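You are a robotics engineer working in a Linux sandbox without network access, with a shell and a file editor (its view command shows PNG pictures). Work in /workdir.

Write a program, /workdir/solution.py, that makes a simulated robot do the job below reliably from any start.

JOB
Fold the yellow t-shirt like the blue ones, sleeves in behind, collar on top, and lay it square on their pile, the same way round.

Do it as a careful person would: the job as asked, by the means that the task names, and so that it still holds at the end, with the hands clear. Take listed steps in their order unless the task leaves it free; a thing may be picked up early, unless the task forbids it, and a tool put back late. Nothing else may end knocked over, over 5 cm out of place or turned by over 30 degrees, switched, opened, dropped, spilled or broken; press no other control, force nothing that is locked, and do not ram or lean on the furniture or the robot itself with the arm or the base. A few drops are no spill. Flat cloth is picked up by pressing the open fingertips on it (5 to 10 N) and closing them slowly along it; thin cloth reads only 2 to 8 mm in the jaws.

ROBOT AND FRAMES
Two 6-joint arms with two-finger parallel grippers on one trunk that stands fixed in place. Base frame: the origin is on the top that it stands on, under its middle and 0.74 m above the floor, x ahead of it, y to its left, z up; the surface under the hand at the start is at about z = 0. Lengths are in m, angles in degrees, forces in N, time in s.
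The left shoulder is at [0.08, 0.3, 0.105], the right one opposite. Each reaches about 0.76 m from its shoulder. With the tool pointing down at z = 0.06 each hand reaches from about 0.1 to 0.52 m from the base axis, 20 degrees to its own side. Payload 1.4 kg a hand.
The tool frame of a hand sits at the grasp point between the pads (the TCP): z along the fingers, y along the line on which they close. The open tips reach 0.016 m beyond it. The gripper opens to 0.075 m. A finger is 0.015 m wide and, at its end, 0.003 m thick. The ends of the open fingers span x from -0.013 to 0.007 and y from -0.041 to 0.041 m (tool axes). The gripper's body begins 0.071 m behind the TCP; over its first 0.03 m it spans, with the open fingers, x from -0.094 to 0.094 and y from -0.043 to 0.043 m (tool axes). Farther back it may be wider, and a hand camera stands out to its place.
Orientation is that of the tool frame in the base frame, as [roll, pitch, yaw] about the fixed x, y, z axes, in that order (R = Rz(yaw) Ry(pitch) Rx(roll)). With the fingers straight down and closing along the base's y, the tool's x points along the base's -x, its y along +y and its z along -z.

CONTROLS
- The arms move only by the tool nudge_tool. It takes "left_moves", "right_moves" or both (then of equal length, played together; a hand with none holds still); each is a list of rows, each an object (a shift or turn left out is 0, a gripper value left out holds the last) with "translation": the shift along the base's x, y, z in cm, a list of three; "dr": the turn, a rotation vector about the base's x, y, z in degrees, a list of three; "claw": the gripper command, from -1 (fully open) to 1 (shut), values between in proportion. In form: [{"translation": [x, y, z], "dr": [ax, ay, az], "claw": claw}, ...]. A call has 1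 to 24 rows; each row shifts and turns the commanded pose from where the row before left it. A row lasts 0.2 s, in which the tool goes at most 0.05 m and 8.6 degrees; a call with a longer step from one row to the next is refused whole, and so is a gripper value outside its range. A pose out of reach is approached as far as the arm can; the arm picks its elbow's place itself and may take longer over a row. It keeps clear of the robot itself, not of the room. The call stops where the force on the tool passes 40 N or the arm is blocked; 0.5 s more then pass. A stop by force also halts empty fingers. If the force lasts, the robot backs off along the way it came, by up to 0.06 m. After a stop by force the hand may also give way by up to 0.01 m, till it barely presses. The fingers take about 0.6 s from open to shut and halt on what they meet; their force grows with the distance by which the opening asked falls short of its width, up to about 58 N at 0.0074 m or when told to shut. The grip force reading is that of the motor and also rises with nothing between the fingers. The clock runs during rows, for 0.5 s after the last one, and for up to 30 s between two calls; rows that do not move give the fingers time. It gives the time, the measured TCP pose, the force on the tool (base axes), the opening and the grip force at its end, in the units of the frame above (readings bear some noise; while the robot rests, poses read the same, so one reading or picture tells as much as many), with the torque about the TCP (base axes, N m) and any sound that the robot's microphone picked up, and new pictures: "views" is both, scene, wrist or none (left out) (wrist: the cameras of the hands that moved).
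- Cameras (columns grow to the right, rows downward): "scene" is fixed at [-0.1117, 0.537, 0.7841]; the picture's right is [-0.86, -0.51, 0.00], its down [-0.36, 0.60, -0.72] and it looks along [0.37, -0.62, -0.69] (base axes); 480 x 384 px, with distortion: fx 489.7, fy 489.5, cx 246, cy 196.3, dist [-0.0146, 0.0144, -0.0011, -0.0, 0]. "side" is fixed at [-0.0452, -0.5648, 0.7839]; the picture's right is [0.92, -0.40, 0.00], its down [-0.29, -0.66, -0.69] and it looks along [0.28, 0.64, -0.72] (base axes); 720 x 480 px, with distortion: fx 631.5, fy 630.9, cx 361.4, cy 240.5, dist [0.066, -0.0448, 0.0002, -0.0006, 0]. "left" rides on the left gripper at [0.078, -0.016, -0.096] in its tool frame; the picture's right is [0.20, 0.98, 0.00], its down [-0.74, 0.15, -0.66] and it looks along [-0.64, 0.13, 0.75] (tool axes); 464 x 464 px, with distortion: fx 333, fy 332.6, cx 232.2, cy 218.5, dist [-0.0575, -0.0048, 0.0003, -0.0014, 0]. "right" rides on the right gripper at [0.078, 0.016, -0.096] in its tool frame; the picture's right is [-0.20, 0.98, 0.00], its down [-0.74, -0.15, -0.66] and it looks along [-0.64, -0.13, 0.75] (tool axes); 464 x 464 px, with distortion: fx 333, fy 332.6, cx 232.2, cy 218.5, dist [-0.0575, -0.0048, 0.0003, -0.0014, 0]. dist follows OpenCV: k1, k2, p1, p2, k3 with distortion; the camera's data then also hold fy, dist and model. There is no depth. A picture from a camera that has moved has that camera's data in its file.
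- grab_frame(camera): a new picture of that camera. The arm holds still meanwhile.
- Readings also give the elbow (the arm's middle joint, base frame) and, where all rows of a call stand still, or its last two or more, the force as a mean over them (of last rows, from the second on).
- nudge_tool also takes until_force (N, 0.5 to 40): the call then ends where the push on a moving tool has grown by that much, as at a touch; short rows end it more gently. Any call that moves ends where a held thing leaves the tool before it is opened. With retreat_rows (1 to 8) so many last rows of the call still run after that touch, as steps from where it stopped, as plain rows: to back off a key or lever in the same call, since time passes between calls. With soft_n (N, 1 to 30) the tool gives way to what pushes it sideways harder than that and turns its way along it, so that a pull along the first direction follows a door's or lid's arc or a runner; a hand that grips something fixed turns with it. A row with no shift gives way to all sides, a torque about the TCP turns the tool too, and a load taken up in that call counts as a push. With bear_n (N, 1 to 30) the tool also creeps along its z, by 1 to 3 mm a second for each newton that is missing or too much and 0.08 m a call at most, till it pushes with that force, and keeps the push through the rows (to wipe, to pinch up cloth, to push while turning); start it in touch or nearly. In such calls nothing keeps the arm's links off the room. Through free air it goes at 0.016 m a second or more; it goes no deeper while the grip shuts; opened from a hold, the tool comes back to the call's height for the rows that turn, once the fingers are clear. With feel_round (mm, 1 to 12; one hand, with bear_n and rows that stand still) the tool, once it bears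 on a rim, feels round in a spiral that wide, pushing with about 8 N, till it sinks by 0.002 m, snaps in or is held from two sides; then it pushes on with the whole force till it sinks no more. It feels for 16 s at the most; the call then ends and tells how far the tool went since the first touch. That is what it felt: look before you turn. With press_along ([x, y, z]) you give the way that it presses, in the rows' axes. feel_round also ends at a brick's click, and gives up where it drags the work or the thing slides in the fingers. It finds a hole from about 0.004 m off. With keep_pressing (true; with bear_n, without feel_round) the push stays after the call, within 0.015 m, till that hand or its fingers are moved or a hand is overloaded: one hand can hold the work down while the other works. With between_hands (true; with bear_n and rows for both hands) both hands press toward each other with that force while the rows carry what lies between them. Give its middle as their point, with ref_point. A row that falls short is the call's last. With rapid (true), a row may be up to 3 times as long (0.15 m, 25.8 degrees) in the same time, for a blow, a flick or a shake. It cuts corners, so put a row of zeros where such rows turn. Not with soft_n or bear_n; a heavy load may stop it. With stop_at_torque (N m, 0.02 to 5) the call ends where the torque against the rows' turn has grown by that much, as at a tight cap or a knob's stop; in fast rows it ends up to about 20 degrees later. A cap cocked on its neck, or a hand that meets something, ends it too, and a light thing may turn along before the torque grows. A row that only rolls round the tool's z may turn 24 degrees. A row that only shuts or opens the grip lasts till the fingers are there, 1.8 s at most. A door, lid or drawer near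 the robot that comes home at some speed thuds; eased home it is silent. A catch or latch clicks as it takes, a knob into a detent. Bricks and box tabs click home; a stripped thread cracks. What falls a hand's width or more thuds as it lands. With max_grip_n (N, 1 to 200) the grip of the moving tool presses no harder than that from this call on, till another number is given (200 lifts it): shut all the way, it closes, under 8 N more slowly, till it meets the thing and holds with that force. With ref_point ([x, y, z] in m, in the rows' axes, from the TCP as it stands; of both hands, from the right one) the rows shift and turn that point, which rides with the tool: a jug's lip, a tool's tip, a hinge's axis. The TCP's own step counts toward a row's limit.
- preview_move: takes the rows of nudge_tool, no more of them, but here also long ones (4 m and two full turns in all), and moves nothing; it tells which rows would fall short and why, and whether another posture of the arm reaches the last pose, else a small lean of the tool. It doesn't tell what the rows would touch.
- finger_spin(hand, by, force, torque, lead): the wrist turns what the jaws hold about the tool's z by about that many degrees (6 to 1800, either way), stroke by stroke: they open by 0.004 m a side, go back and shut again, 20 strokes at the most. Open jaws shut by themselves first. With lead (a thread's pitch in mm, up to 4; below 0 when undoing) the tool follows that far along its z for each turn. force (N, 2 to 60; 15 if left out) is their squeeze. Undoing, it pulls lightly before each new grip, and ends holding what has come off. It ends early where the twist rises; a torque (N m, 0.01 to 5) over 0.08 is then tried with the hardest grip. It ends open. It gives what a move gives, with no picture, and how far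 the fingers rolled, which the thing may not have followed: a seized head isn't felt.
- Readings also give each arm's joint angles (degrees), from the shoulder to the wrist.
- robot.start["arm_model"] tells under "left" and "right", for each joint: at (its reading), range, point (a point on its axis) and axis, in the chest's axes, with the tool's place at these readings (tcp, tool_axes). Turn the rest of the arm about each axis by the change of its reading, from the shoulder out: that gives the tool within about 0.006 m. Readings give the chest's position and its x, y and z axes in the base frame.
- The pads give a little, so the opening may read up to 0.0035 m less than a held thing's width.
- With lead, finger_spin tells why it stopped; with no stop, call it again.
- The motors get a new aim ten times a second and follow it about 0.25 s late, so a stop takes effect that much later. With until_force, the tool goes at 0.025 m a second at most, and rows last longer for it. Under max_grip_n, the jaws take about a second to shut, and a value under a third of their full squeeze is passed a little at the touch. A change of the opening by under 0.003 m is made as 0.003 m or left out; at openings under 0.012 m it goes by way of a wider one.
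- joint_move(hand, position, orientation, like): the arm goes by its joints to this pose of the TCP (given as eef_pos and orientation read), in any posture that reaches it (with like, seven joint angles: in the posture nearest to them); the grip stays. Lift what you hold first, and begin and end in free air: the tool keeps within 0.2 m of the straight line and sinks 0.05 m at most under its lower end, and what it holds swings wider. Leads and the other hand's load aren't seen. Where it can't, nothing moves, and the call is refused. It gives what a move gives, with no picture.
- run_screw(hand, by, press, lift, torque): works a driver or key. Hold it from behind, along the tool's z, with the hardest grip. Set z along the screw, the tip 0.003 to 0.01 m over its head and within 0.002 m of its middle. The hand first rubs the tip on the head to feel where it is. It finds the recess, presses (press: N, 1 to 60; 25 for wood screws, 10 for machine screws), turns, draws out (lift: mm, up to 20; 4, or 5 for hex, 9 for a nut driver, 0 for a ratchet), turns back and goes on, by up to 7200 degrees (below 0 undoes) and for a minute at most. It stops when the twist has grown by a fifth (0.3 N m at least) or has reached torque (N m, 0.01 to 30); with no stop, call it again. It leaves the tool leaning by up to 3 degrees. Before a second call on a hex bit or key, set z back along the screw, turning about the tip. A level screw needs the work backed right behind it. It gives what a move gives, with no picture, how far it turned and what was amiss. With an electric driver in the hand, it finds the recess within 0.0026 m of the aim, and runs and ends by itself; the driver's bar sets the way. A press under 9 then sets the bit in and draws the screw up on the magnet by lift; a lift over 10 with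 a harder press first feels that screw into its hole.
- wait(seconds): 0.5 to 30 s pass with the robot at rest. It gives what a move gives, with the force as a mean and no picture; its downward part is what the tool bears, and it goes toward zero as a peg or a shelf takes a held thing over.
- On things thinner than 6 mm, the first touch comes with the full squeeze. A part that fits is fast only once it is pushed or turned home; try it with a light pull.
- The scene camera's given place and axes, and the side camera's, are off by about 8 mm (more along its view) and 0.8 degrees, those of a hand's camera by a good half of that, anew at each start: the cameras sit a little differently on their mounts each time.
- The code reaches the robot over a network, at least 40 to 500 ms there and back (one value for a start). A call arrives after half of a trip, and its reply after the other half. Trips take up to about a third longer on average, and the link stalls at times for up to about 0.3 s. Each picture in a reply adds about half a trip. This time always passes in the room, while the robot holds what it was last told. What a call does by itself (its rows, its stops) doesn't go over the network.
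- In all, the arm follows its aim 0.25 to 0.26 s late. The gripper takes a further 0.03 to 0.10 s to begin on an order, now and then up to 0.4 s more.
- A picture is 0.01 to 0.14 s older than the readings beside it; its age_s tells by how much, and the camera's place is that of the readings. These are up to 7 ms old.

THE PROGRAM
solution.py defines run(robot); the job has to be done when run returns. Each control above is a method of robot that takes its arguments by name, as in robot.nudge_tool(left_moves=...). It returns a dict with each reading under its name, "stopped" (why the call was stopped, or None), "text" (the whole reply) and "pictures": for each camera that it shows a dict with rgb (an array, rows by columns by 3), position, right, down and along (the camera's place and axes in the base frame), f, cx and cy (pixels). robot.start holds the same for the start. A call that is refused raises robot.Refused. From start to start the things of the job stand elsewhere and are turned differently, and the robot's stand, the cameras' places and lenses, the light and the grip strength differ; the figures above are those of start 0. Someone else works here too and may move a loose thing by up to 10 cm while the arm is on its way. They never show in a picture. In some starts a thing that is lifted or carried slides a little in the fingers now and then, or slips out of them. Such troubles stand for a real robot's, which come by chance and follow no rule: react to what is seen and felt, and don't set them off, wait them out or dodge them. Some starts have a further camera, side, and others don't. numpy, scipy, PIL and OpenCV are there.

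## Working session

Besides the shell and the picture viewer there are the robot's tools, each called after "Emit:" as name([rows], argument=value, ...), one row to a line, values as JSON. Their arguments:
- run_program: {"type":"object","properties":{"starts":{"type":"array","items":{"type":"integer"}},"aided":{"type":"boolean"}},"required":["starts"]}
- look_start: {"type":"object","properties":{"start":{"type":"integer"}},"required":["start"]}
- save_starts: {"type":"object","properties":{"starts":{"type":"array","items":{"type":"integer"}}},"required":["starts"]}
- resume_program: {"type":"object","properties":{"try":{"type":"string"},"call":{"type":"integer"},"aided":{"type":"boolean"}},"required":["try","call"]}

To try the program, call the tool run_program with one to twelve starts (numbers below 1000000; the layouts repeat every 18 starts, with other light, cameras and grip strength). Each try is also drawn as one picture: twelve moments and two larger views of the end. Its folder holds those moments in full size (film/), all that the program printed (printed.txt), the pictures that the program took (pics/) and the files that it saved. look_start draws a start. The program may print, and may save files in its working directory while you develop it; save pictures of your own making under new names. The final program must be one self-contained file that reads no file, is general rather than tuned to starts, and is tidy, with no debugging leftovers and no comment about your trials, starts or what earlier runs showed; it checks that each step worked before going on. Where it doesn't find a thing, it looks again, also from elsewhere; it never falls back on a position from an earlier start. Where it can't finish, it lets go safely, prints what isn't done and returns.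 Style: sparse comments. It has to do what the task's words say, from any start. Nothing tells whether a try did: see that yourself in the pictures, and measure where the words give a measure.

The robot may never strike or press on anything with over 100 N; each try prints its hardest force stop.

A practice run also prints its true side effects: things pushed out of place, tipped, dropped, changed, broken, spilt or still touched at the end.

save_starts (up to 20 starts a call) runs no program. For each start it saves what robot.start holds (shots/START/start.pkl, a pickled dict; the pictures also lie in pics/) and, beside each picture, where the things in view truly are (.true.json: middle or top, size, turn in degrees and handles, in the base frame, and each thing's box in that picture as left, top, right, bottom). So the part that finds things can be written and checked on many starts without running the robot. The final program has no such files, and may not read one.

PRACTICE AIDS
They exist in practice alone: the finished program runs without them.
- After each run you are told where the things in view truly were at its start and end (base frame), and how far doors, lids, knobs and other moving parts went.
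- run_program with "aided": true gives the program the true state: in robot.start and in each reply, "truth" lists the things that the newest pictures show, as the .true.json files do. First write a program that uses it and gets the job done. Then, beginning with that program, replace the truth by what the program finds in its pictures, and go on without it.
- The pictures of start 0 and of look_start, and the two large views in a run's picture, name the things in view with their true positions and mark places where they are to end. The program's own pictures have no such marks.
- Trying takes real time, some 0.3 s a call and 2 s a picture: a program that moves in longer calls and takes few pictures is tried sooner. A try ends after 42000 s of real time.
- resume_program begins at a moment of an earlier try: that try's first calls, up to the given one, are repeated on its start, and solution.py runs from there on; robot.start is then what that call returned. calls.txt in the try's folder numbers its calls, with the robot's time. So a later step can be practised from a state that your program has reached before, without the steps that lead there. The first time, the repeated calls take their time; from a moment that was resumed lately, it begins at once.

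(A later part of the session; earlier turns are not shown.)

```bash
cd /workdir; cat src/d_rig.py src/e_shirt.py
```

```text
# The robot. Postures are kept as true joint angles; the calibrated errors are taken off when commanding.

OPEN, SHUT = -1., 1.
BITE = .025


class Grasp:
    """A pinch at the cloth's edge, with one finger outside it and one on it."""

    def __init__(self, edge, inward):
        self.edge, self.inward, self.held = edge, inward, edge + BITE * inward


def rows_between(Q):
    """Shifts and turns of both hands from each posture to the next."""
    poses = [forward(h, Q[:, 6 * i:6 * i + 6]) for i, h in enumerate(HANDS)]
    return (np.array([np.diff(p, axis=0) for p, _, _ in poses]),
            np.array([Rot.from_matrix(R[1:] @ R[:-1].transpose(0, 2, 1)).as_rotvec(degrees=True) for _, R, _ in poses]))


def moves(Q, claws):
    return {h + '_moves': [dict(translation=(100 * d).tolist(), dr=w.tolist(), claw=float(np.clip(c, -1, 1)))
                           for d, w, c in zip(*rows)] for h, *rows in zip(HANDS, *rows_between(Q), np.transpose(claws))}


class Rig:
    def __init__(self, robot):
        self.robot, self.reply = robot, robot.start
        self.errors = {h: np.zeros(15) for h in HANDS}
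        self.claws = np.full(2, OPEN)
        self.pile, self.marks, self.adrift = None, None, False
        self.sync()
        self.lookouts = [self.overhead_postures(h) for h in HANDS]

    def offsets(self):
        return np.concatenate([JOINT_DOUBT * self.errors[h][:6] for h in HANDS])

    def readings(self):
        return np.concatenate([np.delete(self.reply[h + '_joint angles'], 2) for h in HANDS])

    def sync(self):
        self.commanded = self.readings()

    def posture(self):
        return self.commanded + self.offsets()

    def shift(self, h):
        return .004 * self.errors[h][6:9]

    def ground(self, p, spread=0.):
        """Height of what lies within `spread` of the places p, with a soft edge."""
        if self.pile is None:
            return 0 * p[..., 0]
        return Pile.HEIGHT * np.clip((spread + .008 - self.pile.outside(p)) / (.003 + .7 * spread), 0, 1)

    def hazard(self, edge, inward):
        """From 0 to 1 as the fingers of a pinch come near the pile's side or near other things."""
        gaps = np.array([self.pile.outside(edge + t * inward) for t in (-.014, .01, .031)])
        astride = np.minimum(hinge(.036 - gaps.min(0)), hinge(gaps[2] + .018)) / .012
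        return np.maximum(astride.clip(0, 1), lookup(self.clutter, edge))

    def reachable(self, Q):
        Q = np.vstack([self.commanded, Q - self.offsets()])
        Q = Q[np.unique(np.linspace(0, len(Q) - 1, 25).round().astype(int))]
        try:
            return 'short' not in self.robot.preview_move(**moves(Q, [self.claws] * 24))['text']
        except self.robot.Refused:
            return True

    def play(self, steps, views='none'):
        """Runs steps of (posture, claws, metres a row, least rows). False if the robot stopped on the way."""
        Q, claws = [self.commanded], [self.claws]
        for goal, grip, pace, count in steps:
            while True:
                part = np.linspace(Q[-1], goal - self.offsets(), count + 1)
                shifts, turns = rows_between(part)
                if dist(shifts, 0).max() <= pace and dist(turns, 0).max() <= 8.5:
                    break
                count += 1
            Q += list(part[1:])
            claws += list(np.linspace(claws[-1], claws[-1] if grip is None else grip, count + 1)[1:])
        for first in range(0, len(Q) - 1, 24):
            last = min(first + 24, len(Q) - 1)
            self.reply = self.robot.nudge_tool(views=views if last == len(Q) - 1 else 'none',
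                                               **moves(np.array(Q[first:last + 1]), claws[first + 1:last + 1]))
            self.commanded, self.claws = Q[last], claws[last]
            if self.reply['stopped'] or 'out of reach' in self.reply['text']:
                self.sync()
                self.adrift = True
                return False
        return True

    def route(self, goal, claws=None, margin=MARGIN):
        return [(q, claws, .049, 1) for q in transit(self.posture(), goal, self.ground, margin)]

    def pose_for_pictures(self, goal):
        return self.play(self.route(goal, [OPEN, OPEN]) + [(goal, None, .01, 2)], views='wrist')

    def let_go(self):
        """Opens both hands and lifts them clear."""
        self.play([(self.posture(), [OPEN, OPEN], .02, 1)])
        for _ in range(2):
            q = self.posture()
            keys = {h: np.array([key(at(p, max(p[2], .12)))]) for h, p in zip(HANDS, tips(q))}
            if self.play([(refine(q[None], keys, self.ground, .02, (q, None))[0][0], None, .025, 1)]):
                break

    def reset(self):
        """After a stop the commanded pose is in doubt, so it is set anew."""
        for i, h in enumerate(HANDS):
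            q = self.commanded[6 * i:6 * i + 6]
            p, R, _ = forward(h, q)
            try:
                self.reply = self.robot.joint_move(hand=h, position=p.tolist(), like=np.insert(q, 2, 0).tolist(),
                                                   orientation=Rot.from_matrix(R).as_euler('xyz', True).tolist())
            except self.robot.Refused:
                continue
        self.adrift = False

    def stops(self, h, grasp, path, sweep):
        """Places and jaw directions of one hand from above its pinch to above its release, and how firm each is."""
        z, (last, inward) = self.ground(grasp.held), path[-1]
        press = z - np.clip(.05 * dist(grasp.edge, foot(h)[:2]), .01, .02)
        a, b = (grasp.edge + t * grasp.inward for t in (.009, .021 if z else .014))
        out = at(-inward)
        last = at(last, max(last[2], *(self.ground(last + t * out, .02) + .008 for t in (-.02, .02, .06))))
        away = last + .04 * out + .002 * UP if sweep else last + .005 * out + .025 * UP
        pinch = [(at(a, z + .09), 0), (at(a, z + .028), 2), (at(a, press + .004), 2), (at(b, press), 2),
                 (at(b, z + .022), 0)]
        return ([(p, grasp.inward, firm) for p, firm in pinch] + [(*stop, 0) for stop in path[:-1]]
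                + [(last, inward, 1), (last + .004 * out, inward, 1), (away, inward, 0), (away + .09 * UP, inward, 0)])

    def postures(self, grasps, path, sweep=True, margin=MARGIN):
        """Postures for pinching the cloth, taking it along the path and letting go. None if the arms can't."""
        stops = {h: self.stops(h, g, [stop[h] for stop in path], sweep) for h, g in grasps.items()}
        places = np.array([[stop[0] - self.shift(h) for stop in stops[h]] for h in stops])
        towards = places[::-1] - places
        close = len(grasps) == 2 and dist(towards[0, 3], 0) < .18
        keys = {h: [key(p, *stop[1:], lean=.3 * unit(d) - UP if close else None)
                    for stop, p, d in zip(stops[h], places[i], towards[i])] for i, h in enumerate(stops)}
        fine = np.arange(5, 4 + len(path))
        Q, cost = solve(keys, self.ground, margin, fine, close)
        wanted, got = halved(places.transpose(1, 0, 2), fine), tips(Q)[:, [HANDS.index(h) for h in stops]]
        miss = dist(got, wanted).max(1)
        strain = abs(dist(got[:, 0], got[:, -1]) - dist(wanted[:, 0], wanted[:, -1]))[:-2].max()
        tilt = max(abs(forward(h, Q[3].reshape(2, 6)[HANDS.index(h)])[1][2, 1]) for h in grasps)
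        log('plan', {h: (g.edge, np.degrees(angle(g.inward)).round().item()) for h, g in grasps.items()}, 'margin', margin, 'cost %.0f clear %.3f 1 tilt %.2f jump %.0f' % (cost, clearance(between(Q)), tilt, abs(np.diff(Q, axis=0)).max()), 'miss %.3f at %d strain %.3f' % (miss.max(), miss.argmax(), strain))
        if (miss[[2, 3, -4]].max() < .007 and miss.max() < .04 and strain < (.012 if close else .025) and tilt < .13
                and clearance(between(Q)) > 0):
            return Q
        return None

    def plan(self, grasps, path, sweep):
        """Postures that the robot agrees to, and the margin that it takes for that."""
        for margin in (MARGIN, .018, .026):
            Q = self.postures(grasps, path, sweep, margin)
            if Q is None:
                break
            if self.reachable(np.vstack([transit(self.posture(), Q[0], self.ground, margin), Q[1:]])):
                return Q, margin
        return None

    def handle(self, hands, Q, margin, pace=.04, turn_back=False):
        """Carries out a plan. Gives the hands that kept their hold to the end, or None if a pinch caught nothing."""
        ready, shut = ([c if h in hands else OPEN for h in HANDS] for c in (-.2, SHUT))
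        pinched = (self.play(self.route(Q[0], ready, margin) + [(Q[1], None, .04, 1)], views='wrist')
                   and self.play([(Q[2], None, .015, 1), (Q[3], shut, .01, 5), (Q[3] + .05 * (Q[4] - Q[3]), None, .01, 2),
                                  (Q[4], None, .02, 1)], views='wrist'))
        if not pinched or self.holding(hands) != hands:
            log('MISSED')
            self.let_go()
            return None
        steps = [(q, None, pace, 1) for q in Q[5:-4]]
        steps += [(Q[-4], None, .02, 2), (Q[-3], ready, .01, 3), (Q[-2], None, .014, 1), (Q[-1], None, .04, 1)]
        if self.play(steps):
            return hands
        log('LOST')
        kept = self.holding(hands)
        done = dist(tips(Q[5:-3]), tips(self.posture())).sum(-1).argmin()
        self.claws = np.where([h in kept for h in HANDS], SHUT, OPEN)
        back = [(q, None, pace, 1) for q in Q[done + 4:3:-1]]
        if not self.play(back if turn_back else steps[done + 1:]) or turn_back:
            self.let_go()
        return kept if kept != hands else ()

    def holding(self, hands):
        return tuple(h for h in hands if .0008 < self.reply[h + '_opening'] < .02)

    def view(self, name):
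        if name not in self.reply['pictures']:
            self.reply = self.robot.grab_frame(camera=name)
        view = View(name, self.reply)
        view.eye, view.axes = view.corrected(np.zeros(6), self.errors[name])
        if self.marks:
            register(view, self.marks, self.errors[name])
        return view

    def overhead_postures(self, h):
        """Postures in which the hand's camera looks down from high up, with that camera's place and axes."""
        Q = np.array([(a, b, c, 80, d, e) for a, (b, c), d, e in product(
            range(-50, 61, 10), ((-38, 86), (-26, 82), (-12, 76), (3, 66), (17, 50)), range(42, 139, 8),
            (-108, -75, 75, 108))])
        view = View(h, self.robot.start)
        p0, R0, _ = forward(h, view.joints)
        p, R, joints = forward(h, Q)
        eyes, axes = p + R @ ((view.eye - p0) @ R0), view.axes @ R0 @ R.transpose(0, 2, 1)
        body = balls(p, R, joints)
        good = (eyes[:, 2] > .42) & (axes[:, 2, 2] < -.8) & (gaps_to_body(body).min(-1) > .03)
        return Q[good], eyes[good], axes[good], body[good], view

    def best_lookout(self, points, earlier):
        """The pair of overhead postures that adds most to what has been seen of the points."""
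        ranked, now = [], self.posture().reshape(2, 6)
        counts = sum(lookup(v.overhead()[1], points) for v in earlier) + np.zeros(len(points))
        for (Q, eyes, axes, body, view), q in zip(self.lookouts, now):
            d = at(points) - eyes[:, None]
            X = d @ axes.transpose(0, 2, 1)
            uv = (X[..., :2] / X[..., 2:].clip(.05) * view.lens[0] + view.lens[2:]).astype(int).clip(0, 463)
            free = np.pad(cv2.erode(view.open, np.ones((21, 21), np.uint8))[10:-10, 10:-10], 10)
            shown = free[uv[..., 1], uv[..., 0]] * (-unit(d)[..., 2])
            effort = abs(Q - q).max(-1) / 5000 + sum(hinge(.1 - dist(eyes, v.eye)) for v in earlier)
            top = np.argsort(effort - (shown / (1 + counts)).mean(-1))[:90]
            ranked.append((Q[top], shown[top], body[top], effort[top]))
        (Qa, a, body_a, effort_a), (Qb, b, body_b, effort_b) = ranked
        worth = (1 - np.exp(-1.5 * (counts + a[:, None] + b))).mean(-1) - effort_a[:, None] - effort_b
        worth -= gaps_between(body_a[:, None], body_b).min(-1) < .05
        i, j = np.unravel_index(worth.argmax(), worth.shape)
        return np.r_[Qa[i], Qb[j]]

    def look(self, region, earlier=()):
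        """Two pictures from above that show as much as they can of the region."""
        stride = max(1, int(np.sqrt(region.sum() / 500)))
        points = GRID[::stride, ::stride][region[::stride, ::stride]]
        for _ in range(3):
            if self.pose_for_pictures(self.best_lookout(points, earlier)):
                break
        views = [self.view(h) for h in HANDS]
        if self.adrift:
            self.reset()
        return views

    def survey(self):
        """Calibrates the arms and cameras, and finds the table and the pile."""
        views = [View(name, self.robot.start) for name in self.robot.start['pictures']]
        region = (dist(GRID, (.25, 0)) < .45) & (GRID[..., 0] > .06) & (GRID[..., 0] < .62)
        above = self.look(region)
        above += self.look(region, above)
        for y, jaws in ((.17, (1, .3)), (.2, (-.7, 1))):
            Q, _ = solve({h: [key((.27, y * s, .2), (jaws[0], jaws[1] * s), lean=(0, .35 * s, -1))]
                          for h, s in SIDE.items()}, self.ground, MARGIN)
            self.pose_for_pictures(Q[0])
            views += [self.view(h) for h in HANDS]
        self.errors = calibrate(views + above)
        self.marks = [np.concatenate(part) for part in zip(*map(landmarks, above))]
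        self.table = table_top(views + above)
        self.clutter = morph(clutter(views + above), cv2.MORPH_DILATE, .03)
        for _ in range(4):
            pile = Pile(above, self.table)
            if pile.whole:
                self.pile = pile
                return above
            above += self.look(morph(pile.mask, cv2.MORPH_DILATE, .12) if pile.mask.any() else self.table, above)
        raise Unfinished('the pile of blue t-shirts was not found')


# The t-shirt. Its own coordinates run across from the middle and up from the hem.

HALF = np.array([(.143, 0), (.143, .215), (.185, .205), (.228, .285), (.125, .348), (.048, .383), (0, .372)])
OUTLINE = np.vstack([HALF, HALF[-2::-1] * (-1, 1)])
BODY = np.delete(OUTLINE, [2, 3, 9, 10], 0)
CENTRE = np.array([0, .19])
HEM_CORNER, CUFF, PRINT = HALF[0], HALF[3], np.array([0, .232])
POINTS = {(name, s): (HALF[i] * (s, 1), unit(inward) * (s, 1)) for s in (1, -1) for name, i, inward in (
    ('hem', 0, (-1, 1)), ('cuff', 3, (-7, -2)), ('shoulder', 4, (-1, -2)), ('neck', 5, (0, -1)))}
SHEET = np.array([.33, 0])


def along(polygon, step):
    ends = np.vstack([polygon, polygon[:1]])
    run = np.r_[0, np.cumsum(dist(ends[1:], ends[:-1]))]
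    return np.stack([np.interp(np.arange(0, run[-1], step), run, c) for c in ends.T], -1)


def rim(mask):
    contours = cv2.findContours(mask.astype(np.uint8), cv2.RETR_EXTERNAL, cv2.CHAIN_APPROX_NONE)[0]
    return ORIGIN + CELL * max(contours, key=len)[:, 0, ::-1]


def rotated(p, a):
    c, s = np.cos(a), np.sin(a)
    return np.stack([c * p[..., 0] - s * p[..., 1], s * p[..., 0] + c * p[..., 1]], -1)


def mirrored(p, on, normal):
    return p - 2 * ((p - on) @ normal) * normal


IN_SHIRT, IN_BODY = (depth_in(fill(polygon - CENTRE + SHEET)) for polygon in (OUTLINE, BODY))
STITCHES = np.vstack([along(OUTLINE, .03), OUTLINE]) - CENTRE
BULKS = GRID[::20, ::20][IN_SHIRT[::20, ::20] > 0] - SHEET
SURE = np.where(lookup(IN_BODY, STITCHES + SHEET) > -.015, 1, .5)


def cover(p, normal, offset):
    """How far inside the cloth from the other side of a fold a point of the t-shirt lies."""
    p = p - CENTRE
    return lookup(IN_SHIRT, p - 2 * (p @ normal - offset) * normal + SHEET)


def exposure(p, normal, offset):
    return .02 if abs((p - CENTRE) @ normal - offset) < .03 else -cover(p, normal, offset)


class Shape:
    """What the cameras show of the t-shirt from above, and how each point of its rim could be pinched."""

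    def __init__(self, rig, views, height=None):
        maps = [Colours(v, height or rig.ground(GRID) + .005) for v in views]
        self.seen = sum(m.seen for m in maps)
        votes = sum((m.yellow > .22) & m.seen for m in maps)
        against = sum((m.yellow <= .22) & (m.light > 3.1) & m.seen for m in maps)
        mask = (votes > 0) & (against <= self.seen // 4) & morph(rig.table, cv2.MORPH_DILATE, .1)
        mask = largest(morph(morph(mask, cv2.MORPH_OPEN, .002), cv2.MORPH_CLOSE, .004))
        self.mask = ndimage.binary_fill_holes(mask)
        self.points, self.depth = GRID[self.mask], depth_in(self.mask)
        self.area = len(self.points) * CELL ** 2
        self.hidden = (self.seen == 0) & (self.depth > -.01)
        red = sum((m.red > .5) & (m.light > 2.8) & m.seen for m in maps) > .3 * self.seen
        self.print = GRID[morph(red & (self.depth > .002), cv2.MORPH_OPEN, .002)]
        blue = (sum((m.blue > 0) & m.seen for m in maps) > .3 * self.seen) & (rig.pile.outside(GRID) > .02)
        self.printed = len(self.print) > 25 or morph(blue & (self.depth > .01), cv2.MORPH_OPEN, .002).sum() > 15
        plain = [m.seen & (self.depth > .012) & (m.yellow > .22) for m in maps]
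        shading = sum(abs(blur(m.light, 1.5, k) - blur(m.light, 6, k)) * k for m, k in zip(maps, plain))
        self.wrinkles = shading.sum() / (np.sum(plain) + 1)
        if self.area:
            self.rim, self.middle = rim(self.mask), self.points.mean(0)
            soft = blur(self.mask, 10)
            self.bluntness = lookup(soft, self.rim)
            self.inward = unit(lookup(np.stack(np.gradient(soft), -1), self.rim))
            self.risk, self.deeper = .1 * rig.hazard(self.rim, self.inward), 0.

    def shun(self, places):
        for p in places:
            self.risk += .03 * (dist(self.rim, p) < .025)

    def grasp(self, cost, bias=0.):
        """The pinch at the point of the rim that costs least."""
        i = (cost + self.risk).argmin()
        inward = unit(self.inward[i] + bias)
        return Grasp(self.rim[i] + self.deeper * inward, inward)

    def grasp_tip(self, near, out, within=.04, bias=0.):
        """The pinch near a place at the point that stands out farthest in a direction."""
        return self.grasp(2 * hinge(dist(self.rim, near) - within) - (self.rim - near) @ out, bias)


class Lie:
    """The t-shirt's outline, shrunk by wrinkles and with at most one fold, fitted to a shape."""

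    def __init__(self, shape, anchors=()):
        self.shape, rng = shape, np.random.default_rng(0)
        self.edge = shape.rim[np.linspace(0, len(shape.rim) - 1, 56).astype(int)]
        self.anchors = list(anchors) + ([(PRINT, shape.print.mean(0))] if len(shape.print) > 25 else [])
        turns = np.radians(range(0, 360, 12))
        X = np.array([(0, 0, a, b, d, .97, .97) for a, b, d in product(turns, turns, (0, .03, .06, .09, .12, .16))]
                     + [(0, 0, a, 0, .3, s, s) for a in turns for s in (.88, .97)])
        seeds = []
        for x in X[np.argsort(self.misfit(X, .03))[:600]]:
            if all(abs(wrap(x[2] - x[3] - s[2] + s[3])) > .4 or abs(x[4] - s[4]) > .05 for s in seeds):
                seeds.append(x)
        X = np.array(seeds[:24])
        for spread in .88 ** np.arange(28):
            trials = X[:, None] + spread * rng.normal(size=(len(X), 60, 7)) * (.012, .012, .12, .15, .018, .025, .025)
            trials[:, 0] = X
            cost = self.misfit(trials, .015 + .015 * spread)
            X = trials[np.arange(len(X)), cost.argmin(1)][np.argsort(cost.min(1))[:max(4, int(34 * spread))]]
        self.error = self.misfit(X[0], .015)
        self.origin, self.turn, self.normal, self.offset, self.size = (a[0] for a in self.unpack(X[0]))
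        self.flap = ((BULKS * self.size) @ self.normal > self.offset).mean()
        self.unfolded = self.flap < .12
        self.offset = .3 if self.unfolded else self.offset
        self.known = self.error < .012 + .1 * hinge(shape.area - .07) and shape.area > .056
        v = heading(self.turn + np.pi / 2)
        self.frame = upright(self.origin - v * CENTRE[1] * self.size[1], v)

    def unpack(self, X):
        X = X[..., None, :]
        normal, offset, turn, size = heading(X[..., 3]), X[..., 4], X[..., 2] - X[..., 3], X[..., 5:]
        beyond = dot(BULKS, normal) - offset
        alone = 1 - .5 * (lookup(IN_SHIRT, BULKS - 2 * beyond[..., None] * normal + SHEET) > 0)
        middle = ((BULKS - 2 * hinge(beyond)[..., None] * normal) * alone[..., None]).sum(-2) / alone.sum(-1)[..., None]
        return self.shape.middle + X[..., :2] - rotated(middle[..., None, :], turn), turn, normal, offset, size

    def misfit(self, X, scale):
        origin, turn, normal, offset, size = self.unpack(X)

        def laid(p):
            p = p * size
            return origin + rotated(p - 2 * hinge(dot(p, normal) - offset)[..., None] * normal, turn)

        def loss(e):
            return np.log1p((e / scale) ** 2).mean(-1)

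        p = rotated(self.edge - origin, -turn)
        room = offset - dot(p, normal)
        both = p / size + SHEET, (p + 2 * room[..., None] * normal) / size + SHEET
        shirt, body = (np.minimum(room, np.maximum(*(lookup(f, q) for q in both))) for f in (IN_SHIRT, IN_BODY))
        total = loss(np.maximum(hinge(-shirt) + .5 * hinge(shirt), body)) + loss(.11 * (size[..., 0, :] - 1))
        total += loss(hinge(-lookup(self.shape.depth, laid(STITCHES))) * SURE)
        if self.anchors:
            own, places = np.moveaxis(self.anchors, 1, 0)
            total += .15 * np.minimum(*(loss(hinge(dist(laid(own * (s, 1) - CENTRE), places) - .03)) for s in (1, -1)))
        return scale * np.sqrt(total)

    def place(self, p):
        p = (p - CENTRE) * self.size
        return self.origin + rotated(p - 2 * hinge(p @ self.normal - self.offset)[..., None] * self.normal, self.turn)

    def roughness(self):
        """Under 1 if the t-shirt lies flat enough to be folded."""
        return max(self.error / .0085, self.flap / .07, self.shape.wrinkles / .038, (.118 - self.shape.area) / .012,
                   (1 - self.size.min()) / .06)

    def face(self):
        """1 if the main part lies front up, -1 if front down, 0 if that can't be told."""
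        beyond = (PRINT - CENTRE) @ self.normal - self.offset
        if abs(beyond) < .03 or not self.shape.printed and cover(PRINT, self.normal, self.offset) > -.015:
            return 0
        return (1 if self.shape.printed else -1) * (1 if beyond < 0 else -1)

    def grasp(self, name):
        """A grasp at a named point, the point of the t-shirt that it holds and the doubt of that; None if not free."""
        own, inward = POINTS[name]
        place = self.place(own)
        grasp = self.shape.grasp_tip(place, unit(place - self.place(own + .01 * inward)))
        off, held = dist(grasp.edge, place), own + BITE * inward
        if off > .06 or exposure(own + .015 * inward, self.normal, self.offset) < .01:
            return None
        slip = rotated(grasp.held - self.place(held), -self.turn)
        if (held - CENTRE) @ self.normal > self.offset:
            slip = mirrored(slip, 0, self.normal)
        slip = slip - inward * min(slip @ inward, 0)
        return grasp, held + (.9 if self.unfolded else .5) * slip, (300 if self.unfolded else 100) * hinge(off - .015)


class Box:
    """The rectangle that folded cloth fills, with a frame on the middle of the edge opposite the collar."""

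    def __init__(self, shape, way):
        self.shape = shape
        self.middle, self.way, self.size = fit_box(shape.points, way)
        self.frame = upright(self.middle - self.way * self.size[1] / 2, self.way)
        self.filled = shape.area / self.size.prod()
        self.jut = (abs(upright(self.middle, self.way).own(shape.rim)) - self.size / 2).max()

    def roughness(self, size):
        """Under 1 if the cloth fills a rectangle of about this size with nothing sticking out."""
        return max(*abs(self.size - size) / .024, (1 - self.filled) / .11, self.jut / .015)

    def grasps(self, apart):
        """Two pinches side by side on the lower edge."""
        u, v = self.frame.own(self.shape.points).T
        return [Grasp(self.frame((x, v[abs(u - x) < .008].min(initial=.03) + self.shape.deeper)), self.way)
                for x in (apart / 2, -apart / 2)]
```

```bash
cd /workdir; cat src/c_cam.py dev/x5.py dev/devlog.py
```

```text
# Cameras. Every picture is mapped onto one grid on the table: rows run along x, columns along y.

CELL = .002
ORIGIN = np.array([-.1, -.62])
GRID = ORIGIN + CELL * np.stack(np.mgrid[:430, :620], -1)
TO_STAND = np.minimum(dist(GRID, 0) - .07, gap_to_bases(at(GRID)))
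PAST_FINGERS = np.array([(0, 0), (464, 0), (464, 322), (337, 172), (299, 176), (286, 336), (235, 336), (215, 364),
                         (130, 360), (165, 148), (127, 135), (0, 243)])
OPEN_FINGERS = np.array(list(product([-.005], (-.04, .04), (.005, -.035))))
JOINT_DOUBT = np.array([.4, .5, .5, 2.2, 2.2, 2.4])
PLAY = np.array([.3, .2, .2, .25, .25, .25])


def cells(p):
    return (np.asarray(p)[..., :2] - ORIGIN) / CELL


def lookup(field, p):
    i = ((p - ORIGIN) / CELL + .5).astype(np.int32)
    return field[i[..., 0].clip(0, field.shape[0] - 1), i[..., 1].clip(0, field.shape[1] - 1)]


def fill(*polygons):
    mask = np.zeros(GRID.shape[:2], np.uint8)
    for polygon in polygons:
        cv2.fillPoly(mask, [np.round(cells(polygon)[:, ::-1] * 8).astype(np.int32)], 1, shift=3)
    return mask > 0


def morph(mask, op, radius):
    disc = cv2.getStructuringElement(cv2.MORPH_ELLIPSE, (2 * round(radius / CELL) + 1,) * 2)
    return cv2.morphologyEx(mask.astype(np.uint8), op, disc) > 0


def depth_in(mask):
    """Distance to the mask's edge, positive inside."""
    inside, outside = (cv2.distanceTransform(m.astype(np.uint8), cv2.DIST_L2, 5) for m in (mask, ~mask))
    return np.clip((inside - outside) * CELL, -1, 1)


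def largest(mask):
    n, labels, stats, _ = cv2.connectedComponentsWithStats(mask.astype(np.uint8))
    return labels == 1 + stats[1:, 4].argmax() if n > 1 else mask


def blur(a, sigma, weight=None):
    if weight is None:
        return cv2.GaussianBlur(a.astype(np.float32), (0, 0), sigma)
    return blur(a * weight, sigma) / (blur(weight, sigma) + 1e-4)


def backlash(h, q):
    """The shoulder falls back through its play when the arm's weight lies behind it."""
    p, _, joints = forward(h, q)
    weight = dot(np.array([1.1, .7, .9, .2]) @ (np.vstack([joints[1:4], p]) - joints[0]), unit(joints[0] - foot(h)))
    return np.array([0, -.55 * (weight < 0), 0, 0, 0, 0])


class View:
    def __init__(self, name, reply):
        picture = reply['pictures'][name]
        self.name, self.rgb = name, np.ascontiguousarray(picture['rgb'])
        self.lens = picture['f'], picture.get('fy', picture['f']), picture['cx'], picture['cy']
        self.distortion = picture.get('dist', np.zeros(5))
        u, _, v = np.linalg.svd([picture[k] for k in ('right', 'down', 'along')])
        self.read = self.eye, self.axes = np.array(picture['position'], float), u @ v
        self.open = np.ones(self.rgb.shape[:2], np.uint8)
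        if name in HANDS:
            self.joints = np.delete(reply[name + '_joint angles'], 2)
            self.backlash = backlash(name, self.joints)
            outline = (PAST_FINGERS - (232, 0)) * (SIDE[name], 1) + (232, 0)
            self.open = cv2.fillPoly(0 * self.open, [outline], 1)
        rows, columns = np.indices(self.open.shape)[:, ::4, ::4]
        sight = unit(at(np.stack([columns, rows], -1) - self.lens[2:], self.lens[0])) @ self.axes
        for h in HANDS:
            p, R, joints = forward(h, np.delete(reply[h + '_joint angles'], 2))
            first = 20 * (h == name)
            body = np.vstack([p + OPEN_FINGERS @ R.T, balls(p, R, joints)])[first:] - self.eye
            radii = np.r_[[.03] * 4, RADII.clip(.035, .05)][first:]
            hidden = (hinge(sight @ body.T) ** 2 > dot(body, body) - radii ** 2).any(-1)
            self.open &= cv2.resize(1 - hidden.astype(np.uint8), self.open.shape[::-1])

    def corrected(self, own, arm=None):
        """Camera place and axes, given the errors of this view and of its arm in standard deviations."""
        eye, axes = self.read
        if self.name not in HANDS:
            return eye + .006 * own[:3], axes @ Rot.from_rotvec(.009 * own[3:]).as_matrix()
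        p0, R0, _ = forward(self.name, self.joints)
        p, R, _ = forward(self.name, self.joints + JOINT_DOUBT * arm[:6] + PLAY * own + self.backlash)
        mount = Rot.from_rotvec(.005 * arm[12:]).as_matrix()
        return p + .004 * arm[6:9] + R @ ((eye - p0) @ R0 + .003 * arm[9:12]), axes @ R0 @ mount @ R.T

    def pixels(self, P):
        X = (P - self.eye) @ self.axes.T
        x, y = np.moveaxis(X[..., :2] / np.maximum(X[..., 2:], 1e-3), -1, 0).clip(-1.5, 1.5)
        (k1, k2, p1, p2, k3), (fx, fy, cx, cy), r = self.distortion, self.lens, x * x + y * y
        g = 1 + r * (k1 + r * (k2 + r * k3))
        return (fx * (x * g + 2 * p1 * x * y + p2 * (r + 2 * x * x)) + cx,
                fy * (y * g + p1 * (r + 2 * y * y) + 2 * p2 * x * y) + cy)

    def warp(self, image, P):
        u, v = self.pixels(P)
        return cv2.remap(image, u.astype(np.float32), v.astype(np.float32), cv2.INTER_LINEAR)

    def overhead(self, z=0.):
        """The picture laid on the grid at height z, and where it shows the grid."""
        P = at(GRID, z)
        seen = (self.warp(self.open * 255, P) > 250) & (dist(P, self.eye) < 3 * self.eye[2])
        return self.warp(self.rgb, P), seen & ((P - self.eye) @ self.axes[2] > .05)

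    def rays(self, p):
        X = (at(p) - self.eye) @ self.axes.T
        return X / X[:, 2:]


def grain(view):
    """The table's grain as this view shows it, with even contrast."""
    image, seen = view.overhead()
    r, g, b = np.moveaxis(image.astype(np.float32) + 4, -1, 0)
    wood = morph((r > 1.03 * g) & (g > 1.05 * b) & (b > .42 * g) & (g > 30), cv2.MORPH_CLOSE, .002)
    wood = morph(wood & seen, cv2.MORPH_ERODE, .004)
    shade = np.log(g + b)
    lines = (blur(shade, .9, wood) - blur(shade, 5, wood)) * wood
    return lines / np.sqrt(blur(lines ** 2, 18, wood) + 1e-5), wood


def landmarks(view):
    lines, wood = grain(view)
    sift = cv2.SIFT_create(2500, contrastThreshold=.03, edgeThreshold=25)
    points, looks = sift.detectAndCompute(np.clip(128 + 50 * lines, 0, 255).astype(np.uint8),
                                          morph(wood, cv2.MORPH_ERODE, .004).astype(np.uint8))
    data = np.array([(*k.pt[::-1], np.radians(k.angle), np.log(k.size)) for k in points]).reshape(-1, 4)
    return ORIGIN + CELL * data[:, :2], looks, data[:, 2], data[:, 3]


def pair_up(a, b):
    if min(len(a[0]), len(b[0])) < 15:
        return None
    unlike = (a[1] ** 2).sum(1)[:, None] + (b[1] ** 2).sum(1) - 2 * a[1] @ b[1].T
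    for axis in range(2):
        unlike[abs(a[0][:, axis, None] - b[0][:, axis]) > .11] = np.inf
    j = unlike.argmin(1)
    i = np.nonzero((unlike.argmin(0)[j] == np.arange(len(j))) & (unlike.min(1) < 300 ** 2)
                   & (abs(wrap(a[2] - b[2][j])) < .45) & (abs(a[3] - b[3][j]) < .4))[0]
    if len(i) < 15:
        return None
    _, agree = cv2.findHomography(a[0][i], b[0][j[i]], cv2.RANSAC, .004, maxIters=4000)
    if agree is None or agree.sum() < max(14, .15 * len(i)):
        return None
    i = i[agree.ravel() > 0]
    i = i[np.linspace(0, len(i) - 1, min(len(i), 40)).astype(int)]
    return a[0][i], b[0][j[i]]


def calibrate(views):
    """Bundle adjustment on the table's grain. Returns each arm's errors and moves the views to their true places."""
    marks = [landmarks(v) for v in views]
    links = []
    for i, j in combinations(np.argsort([v.eye[2] for v in views]), 2):
        pair = pair_up(marks[i], marks[j])
        if pair is not None:
            links.append((np.full(len(pair[0]), i), np.full(len(pair[0]), j), views[i].rays(pair[0]),
                          views[j].rays(pair[1])))
    x = np.zeros(30 + 6 * len(views))

    def poses(x):
        arms = dict(zip(HANDS, x[:30].reshape(2, 15)))
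        return [v.corrected(own, arms.get(v.name)) for v, own in zip(views, x[30:].reshape(-1, 6))]

    def misfit(flat):
        eyes, axes = flat[:, :3], flat[:, 3:].reshape(-1, 3, 3)
        d = np.einsum('ni,nij->nj', near_rays, axes[near])
        X = np.einsum('nij,nj->ni', axes[far], eyes[near] - d * eyes[near, 2:] / d[:, 2:] - eyes[far])
        return X[:, :2] / X[:, 2:] - far_rays[:, :2]

    def errors(x):
        return misfit(np.array([np.r_[eye, axes.ravel()] for eye, axes in poses(x)]))

    if links:
        near, far, near_rays, far_rays = map(np.concatenate, zip(*links))
        for i, spread in enumerate((.05, .02, .01, .005, .003, .003, .003)):
            e = errors(x)
            if i in (0, 2):
                J = np.stack([errors(x + d) - e for d in .01 * np.eye(len(x))], -1).reshape(-1, len(x)) / .01
            w = np.repeat(1 / (spread ** 2 + (e ** 2).sum(1) / 2), 2)
            x = x - np.linalg.solve((J.T * w) @ J + np.eye(len(x)), (J.T * w) @ e.ravel() + x)
    for v, (eye, axes) in zip(views, poses(x)):
        v.eye, v.axes = eye, axes
    return dict(zip(HANDS, x[:30].reshape(2, 15)))


def register(view, marks, arm):
    """Takes up the play of the joints by fitting a hand camera's view to the known grain of the table."""
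    pair = pair_up(landmarks(view), marks)
    if pair is None:
        return
    rays = view.rays(pair[0])

    def errors(own):
        view.eye, view.axes = view.corrected(own, arm)
        return np.r_[np.arcsinh((view.rays(pair[1]) - rays)[:, :2].ravel() / .004), own]

    errors(least_squares(errors, np.zeros(6), max_nfev=15).x)


def table_top(views):
    """The convex region in which pairs of views agree on the grain."""
    grains = [grain(v) for v in views]
    agree = np.zeros(GRID.shape[:2], bool)
    for (u, (a, wa)), (v, (b, wb)) in combinations(zip(views, grains), 2):
        if dist(u.eye, v.eye) > .15:
            both = wa & wb
            likeness = blur(a * b * both, 6) / np.sqrt(blur(a * a * both, 6) * blur(b * b * both, 6) + 1e-3)
            agree |= morph((likeness > .62) & both, cv2.MORPH_OPEN, .016)
    agree = largest(morph(agree, cv2.MORPH_DILATE, .02)) & agree
    points = np.vstack([GRID[agree], [(-.05, .36), (-.05, -.36), (.12, .36), (.12, -.36), (.45, 0)]])
    hull = fill(cv2.convexHull(points.astype(np.float32))[:, 0])
    return depth_in(hull) > .022


class Colours:
    """Yellowness, blueness, redness and brightness of a view laid on the grid, set against the table's colour."""

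    def __init__(self, view, z):
        image, seen = view.overhead(z)
        r, g, b = np.moveaxis(np.log(blur(image, .6) + 4), -1, 0)
        glare = image[..., 0] > 250
        wood = seen & ~glare & (r - b > .4) & (g > 3.6) & (g - b - .8 * (r - g) < .6) & (dist(GRID, (.28, 0)) < .38)
        red, warm = (np.median((r - g)[wood]), np.median((g - b)[wood])) if wood.any() else (.3, .45)
        self.red = np.where(glare, hinge(r - g - red), r - g - red)
        self.yellow = (g - b - warm - .8 * self.red - 2.5 * hinge(-.2 - self.red)) * (g > 2.9)
        self.blue, self.light, self.seen = (b - r) * (g > 3.1), g, seen & (image[..., 1] < 250)


def clutter(views):
    """Where things lie that are neither table nor t-shirt."""
    maps = [Colours(v, .015) for v in views]
    odd = sum((abs(m.red) > .17) & (m.yellow < .2) & (m.blue < 0) & m.seen for m in maps)
    odd = (odd > .7 * sum(m.seen for m in maps)) & (odd > 1) & (TO_STAND > .03)
    return morph(morph(odd, cv2.MORPH_CLOSE, .008), cv2.MORPH_OPEN, .018)


class Frame:
    """Axes on the table; also takes arrays of them."""

    def __init__(self, origin, u, v):
        self.origin, self.u, self.v = origin, u, v

    def __call__(self, p):
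        return self.origin + self.direction(p)

    def __getitem__(self, i):
        return Frame(self.origin[i], self.u[i], self.v[i])

    def direction(self, d):
        return d[0] * self.u + d[1] * self.v

    def own(self, p):
        return (p - self.origin) @ np.array([self.u, self.v]).T


def upright(origin, v):
    return Frame(origin, -across(v), v)


def fit_box(points, way):
    """Middle, direction (the one nearest to `way`) and size of the tightest rectangle round nearly all points."""
    turns = heading(angle(way) + np.radians(np.arange(-45, 45, .5)))
    spans = np.array([np.percentile(points @ t.T, (2, 98), axis=0) for t in (across(turns), turns)])
    sizes = (spans[:, 1] - spans[:, 0]) / .96
    best = sizes.prod(0).argmin()
    return spans[..., best].mean(1) @ [across(turns[best]), turns[best]], turns[best], sizes[:, best]


class Pile:
    """The blue pile: middle, direction of the collar, and size across and along that."""
    HEIGHT = .04

    def __init__(self, views, table, way=None):
        levels = [[Colours(v, z) for v in views] for z in (.017, .03)]
        seen = [sum(m.seen for m in maps) for maps in levels]
        blue = [sum((m.blue > .03) & m.seen for m in maps) > .6 * n for maps, n in zip(levels, seen)]
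        self.mask = largest(morph(blue[0] & blue[1] & morph(table, cv2.MORPH_DILATE, .05), cv2.MORPH_OPEN, .006))
        self.whole = self.mask.sum() * CELL ** 2 > .021 and seen[1][morph(self.mask, cv2.MORPH_DILATE, .012)].min() > 0
        if self.whole:
            self.middle, self.way, self.size = fit_box(GRID[self.mask], np.array([1., 0]) if way is None else way)
            if way is None:
                self.middle, self.way, self.size = fit_box(GRID[self.mask], self.collar_way(levels[1]))

    def collar_way(self, tops):
        seams = sum(abs(blur(m.light, .8) - blur(m.light, 2.5)) * m.seen for m in tops)
        seams /= sum(m.seen for m in tops) + .01
        inner = depth_in(self.mask) > .014
        ways = self.way, -self.way, across(self.way), -across(self.way)
        return max(ways, key=lambda d: seams[inner & (dist(GRID, self.middle + .075 * d) < .05)].mean())

    def outside(self, p):
        d = p[..., :2] - self.middle
        return np.maximum(abs(d @ across(self.way)) - self.size[0] / 2, abs(d @ self.way) - self.size[1] / 2)


MOST_MOVES = 40
CAP = 165 * 60
VARIANT = dict(sweep=START // 18 % 2, carries=0)


def good_enough(job):
    VARIANT['carries'] += 1
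    return VARIANT['carries'] > 1 or time.time() - T0 > CAP - 900 or 'f_start' in os.getcwd()


def note(job, views, shape):
    job.count = getattr(job, 'count', -1) + 1
    t = true_shirt(job.rig)
    log('NOTE', job.count, 'views', len(views), 'hidden', shape.hidden.sum(), 'cpu %.0f' % time.process_time(), t and (t['lies_open'], t['top_z']))
    dump('step%d' % job.count, job.rig, views, anchors=job.anchors, released=job.released, centre=shape.middle, clutter=np.packbits(job.rig.clutter), all=job.rig.reply.get('truth'))
    if job.rig.pile.outside(shape.middle) < -.03:
        VARIANT['sweep'] ^= 1


def timed(act):
    def call(job, *a, **kw):
        if time.time() - T0 > CAP + 1500 * (job.shape.area < .095 and getattr(job, 'folding', 0)):
            raise Unfinished('time')
        return act(job, *a, **kw)
    return call


def marked(f, value):
    def call(job, *a):
        job.folding = value
        return f(job, *a)
    return call


Job.act, Job.fold, Job.spread = timed(Job.act), marked(Job.fold, 1), marked(Job.spread, 0)


def run(robot):
    job = Job(Spy(robot))
    try:
        job.work()
        print('done', job.moves)
    except Unfinished as why:
        print(why)
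    except Exception:
        import traceback
        log(traceback.format_exc())
        print(traceback.format_exc()[-300:])


import os, pickle, time
LOG = open('log.txt', 'w', buffering=1)
START = int(os.getcwd().split('start')[-1].split('_')[0]) if 'start' in os.getcwd() else 0
np.set_printoptions(suppress=True, linewidth=190, precision=3)
T0 = time.time()


def log(*a):
    print(*a, file=LOG)


def true_shirt(rig):
    return next((t for t in rig.reply.get('truth', []) if 'yellow' in t['name']), None)


def dump(name, rig, views, **more):
    vs = [dict(v.__dict__, rgb=cv2.imencode('.png', v.rgb)[1], open=np.packbits(v.open)) for v in views]
    pickle.dump(dict(views=vs, truth=true_shirt(rig), errors=rig.errors, table=np.packbits(rig.table), commanded=rig.commanded,
                     pile=rig.pile and (rig.pile.middle, rig.pile.way, rig.pile.size), **more), open(name + '.pkl', 'wb'))


class Spy:
    def __init__(s, robot):
        s.robot, s.start, s.Refused = robot, robot.start, robot.Refused

    def __getattr__(s, name):
        def call(**kw):
            t = time.time()
            if name == 'nudge_tool' and kw.get('views') == 'none' and any(r['claw'] > .9 for h in HANDS for r in kw.get(h + '_moves', [])):
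                kw['views'] = 'scene'
            r = getattr(s.robot, name)(**kw)
            if name == 'preview_move' and 'every' not in r['text']:
                log('  PREVIEW', r['text'][:230])
            if name == 'joint_move':
                log('  JOINT MOVE', np.array(kw['position']), r[kw['hand'] + '_eef_pos'], r['clock'])
            if name == 'nudge_tool':
                log('  %4.0f +%3.0fs t=%.1f n=%d' % (t - T0, time.time() - t, r['clock'], len(kw.get('left_moves') or kw.get('right_moves'))),
                    *['%s %s F%s op %.4f %.0f' % (h[0], np.array(r[h + '_eef_pos']), np.round(r[h + '_wrist_force']).astype(int), r[h + '_opening'], r[h + '_grip_force']) for h in HANDS],
                    r['stopped'] or '', *[l[:200] for l in r['text'].split('\n') if 'reach' in l or 'sound' in l])
            return r
        return call
```

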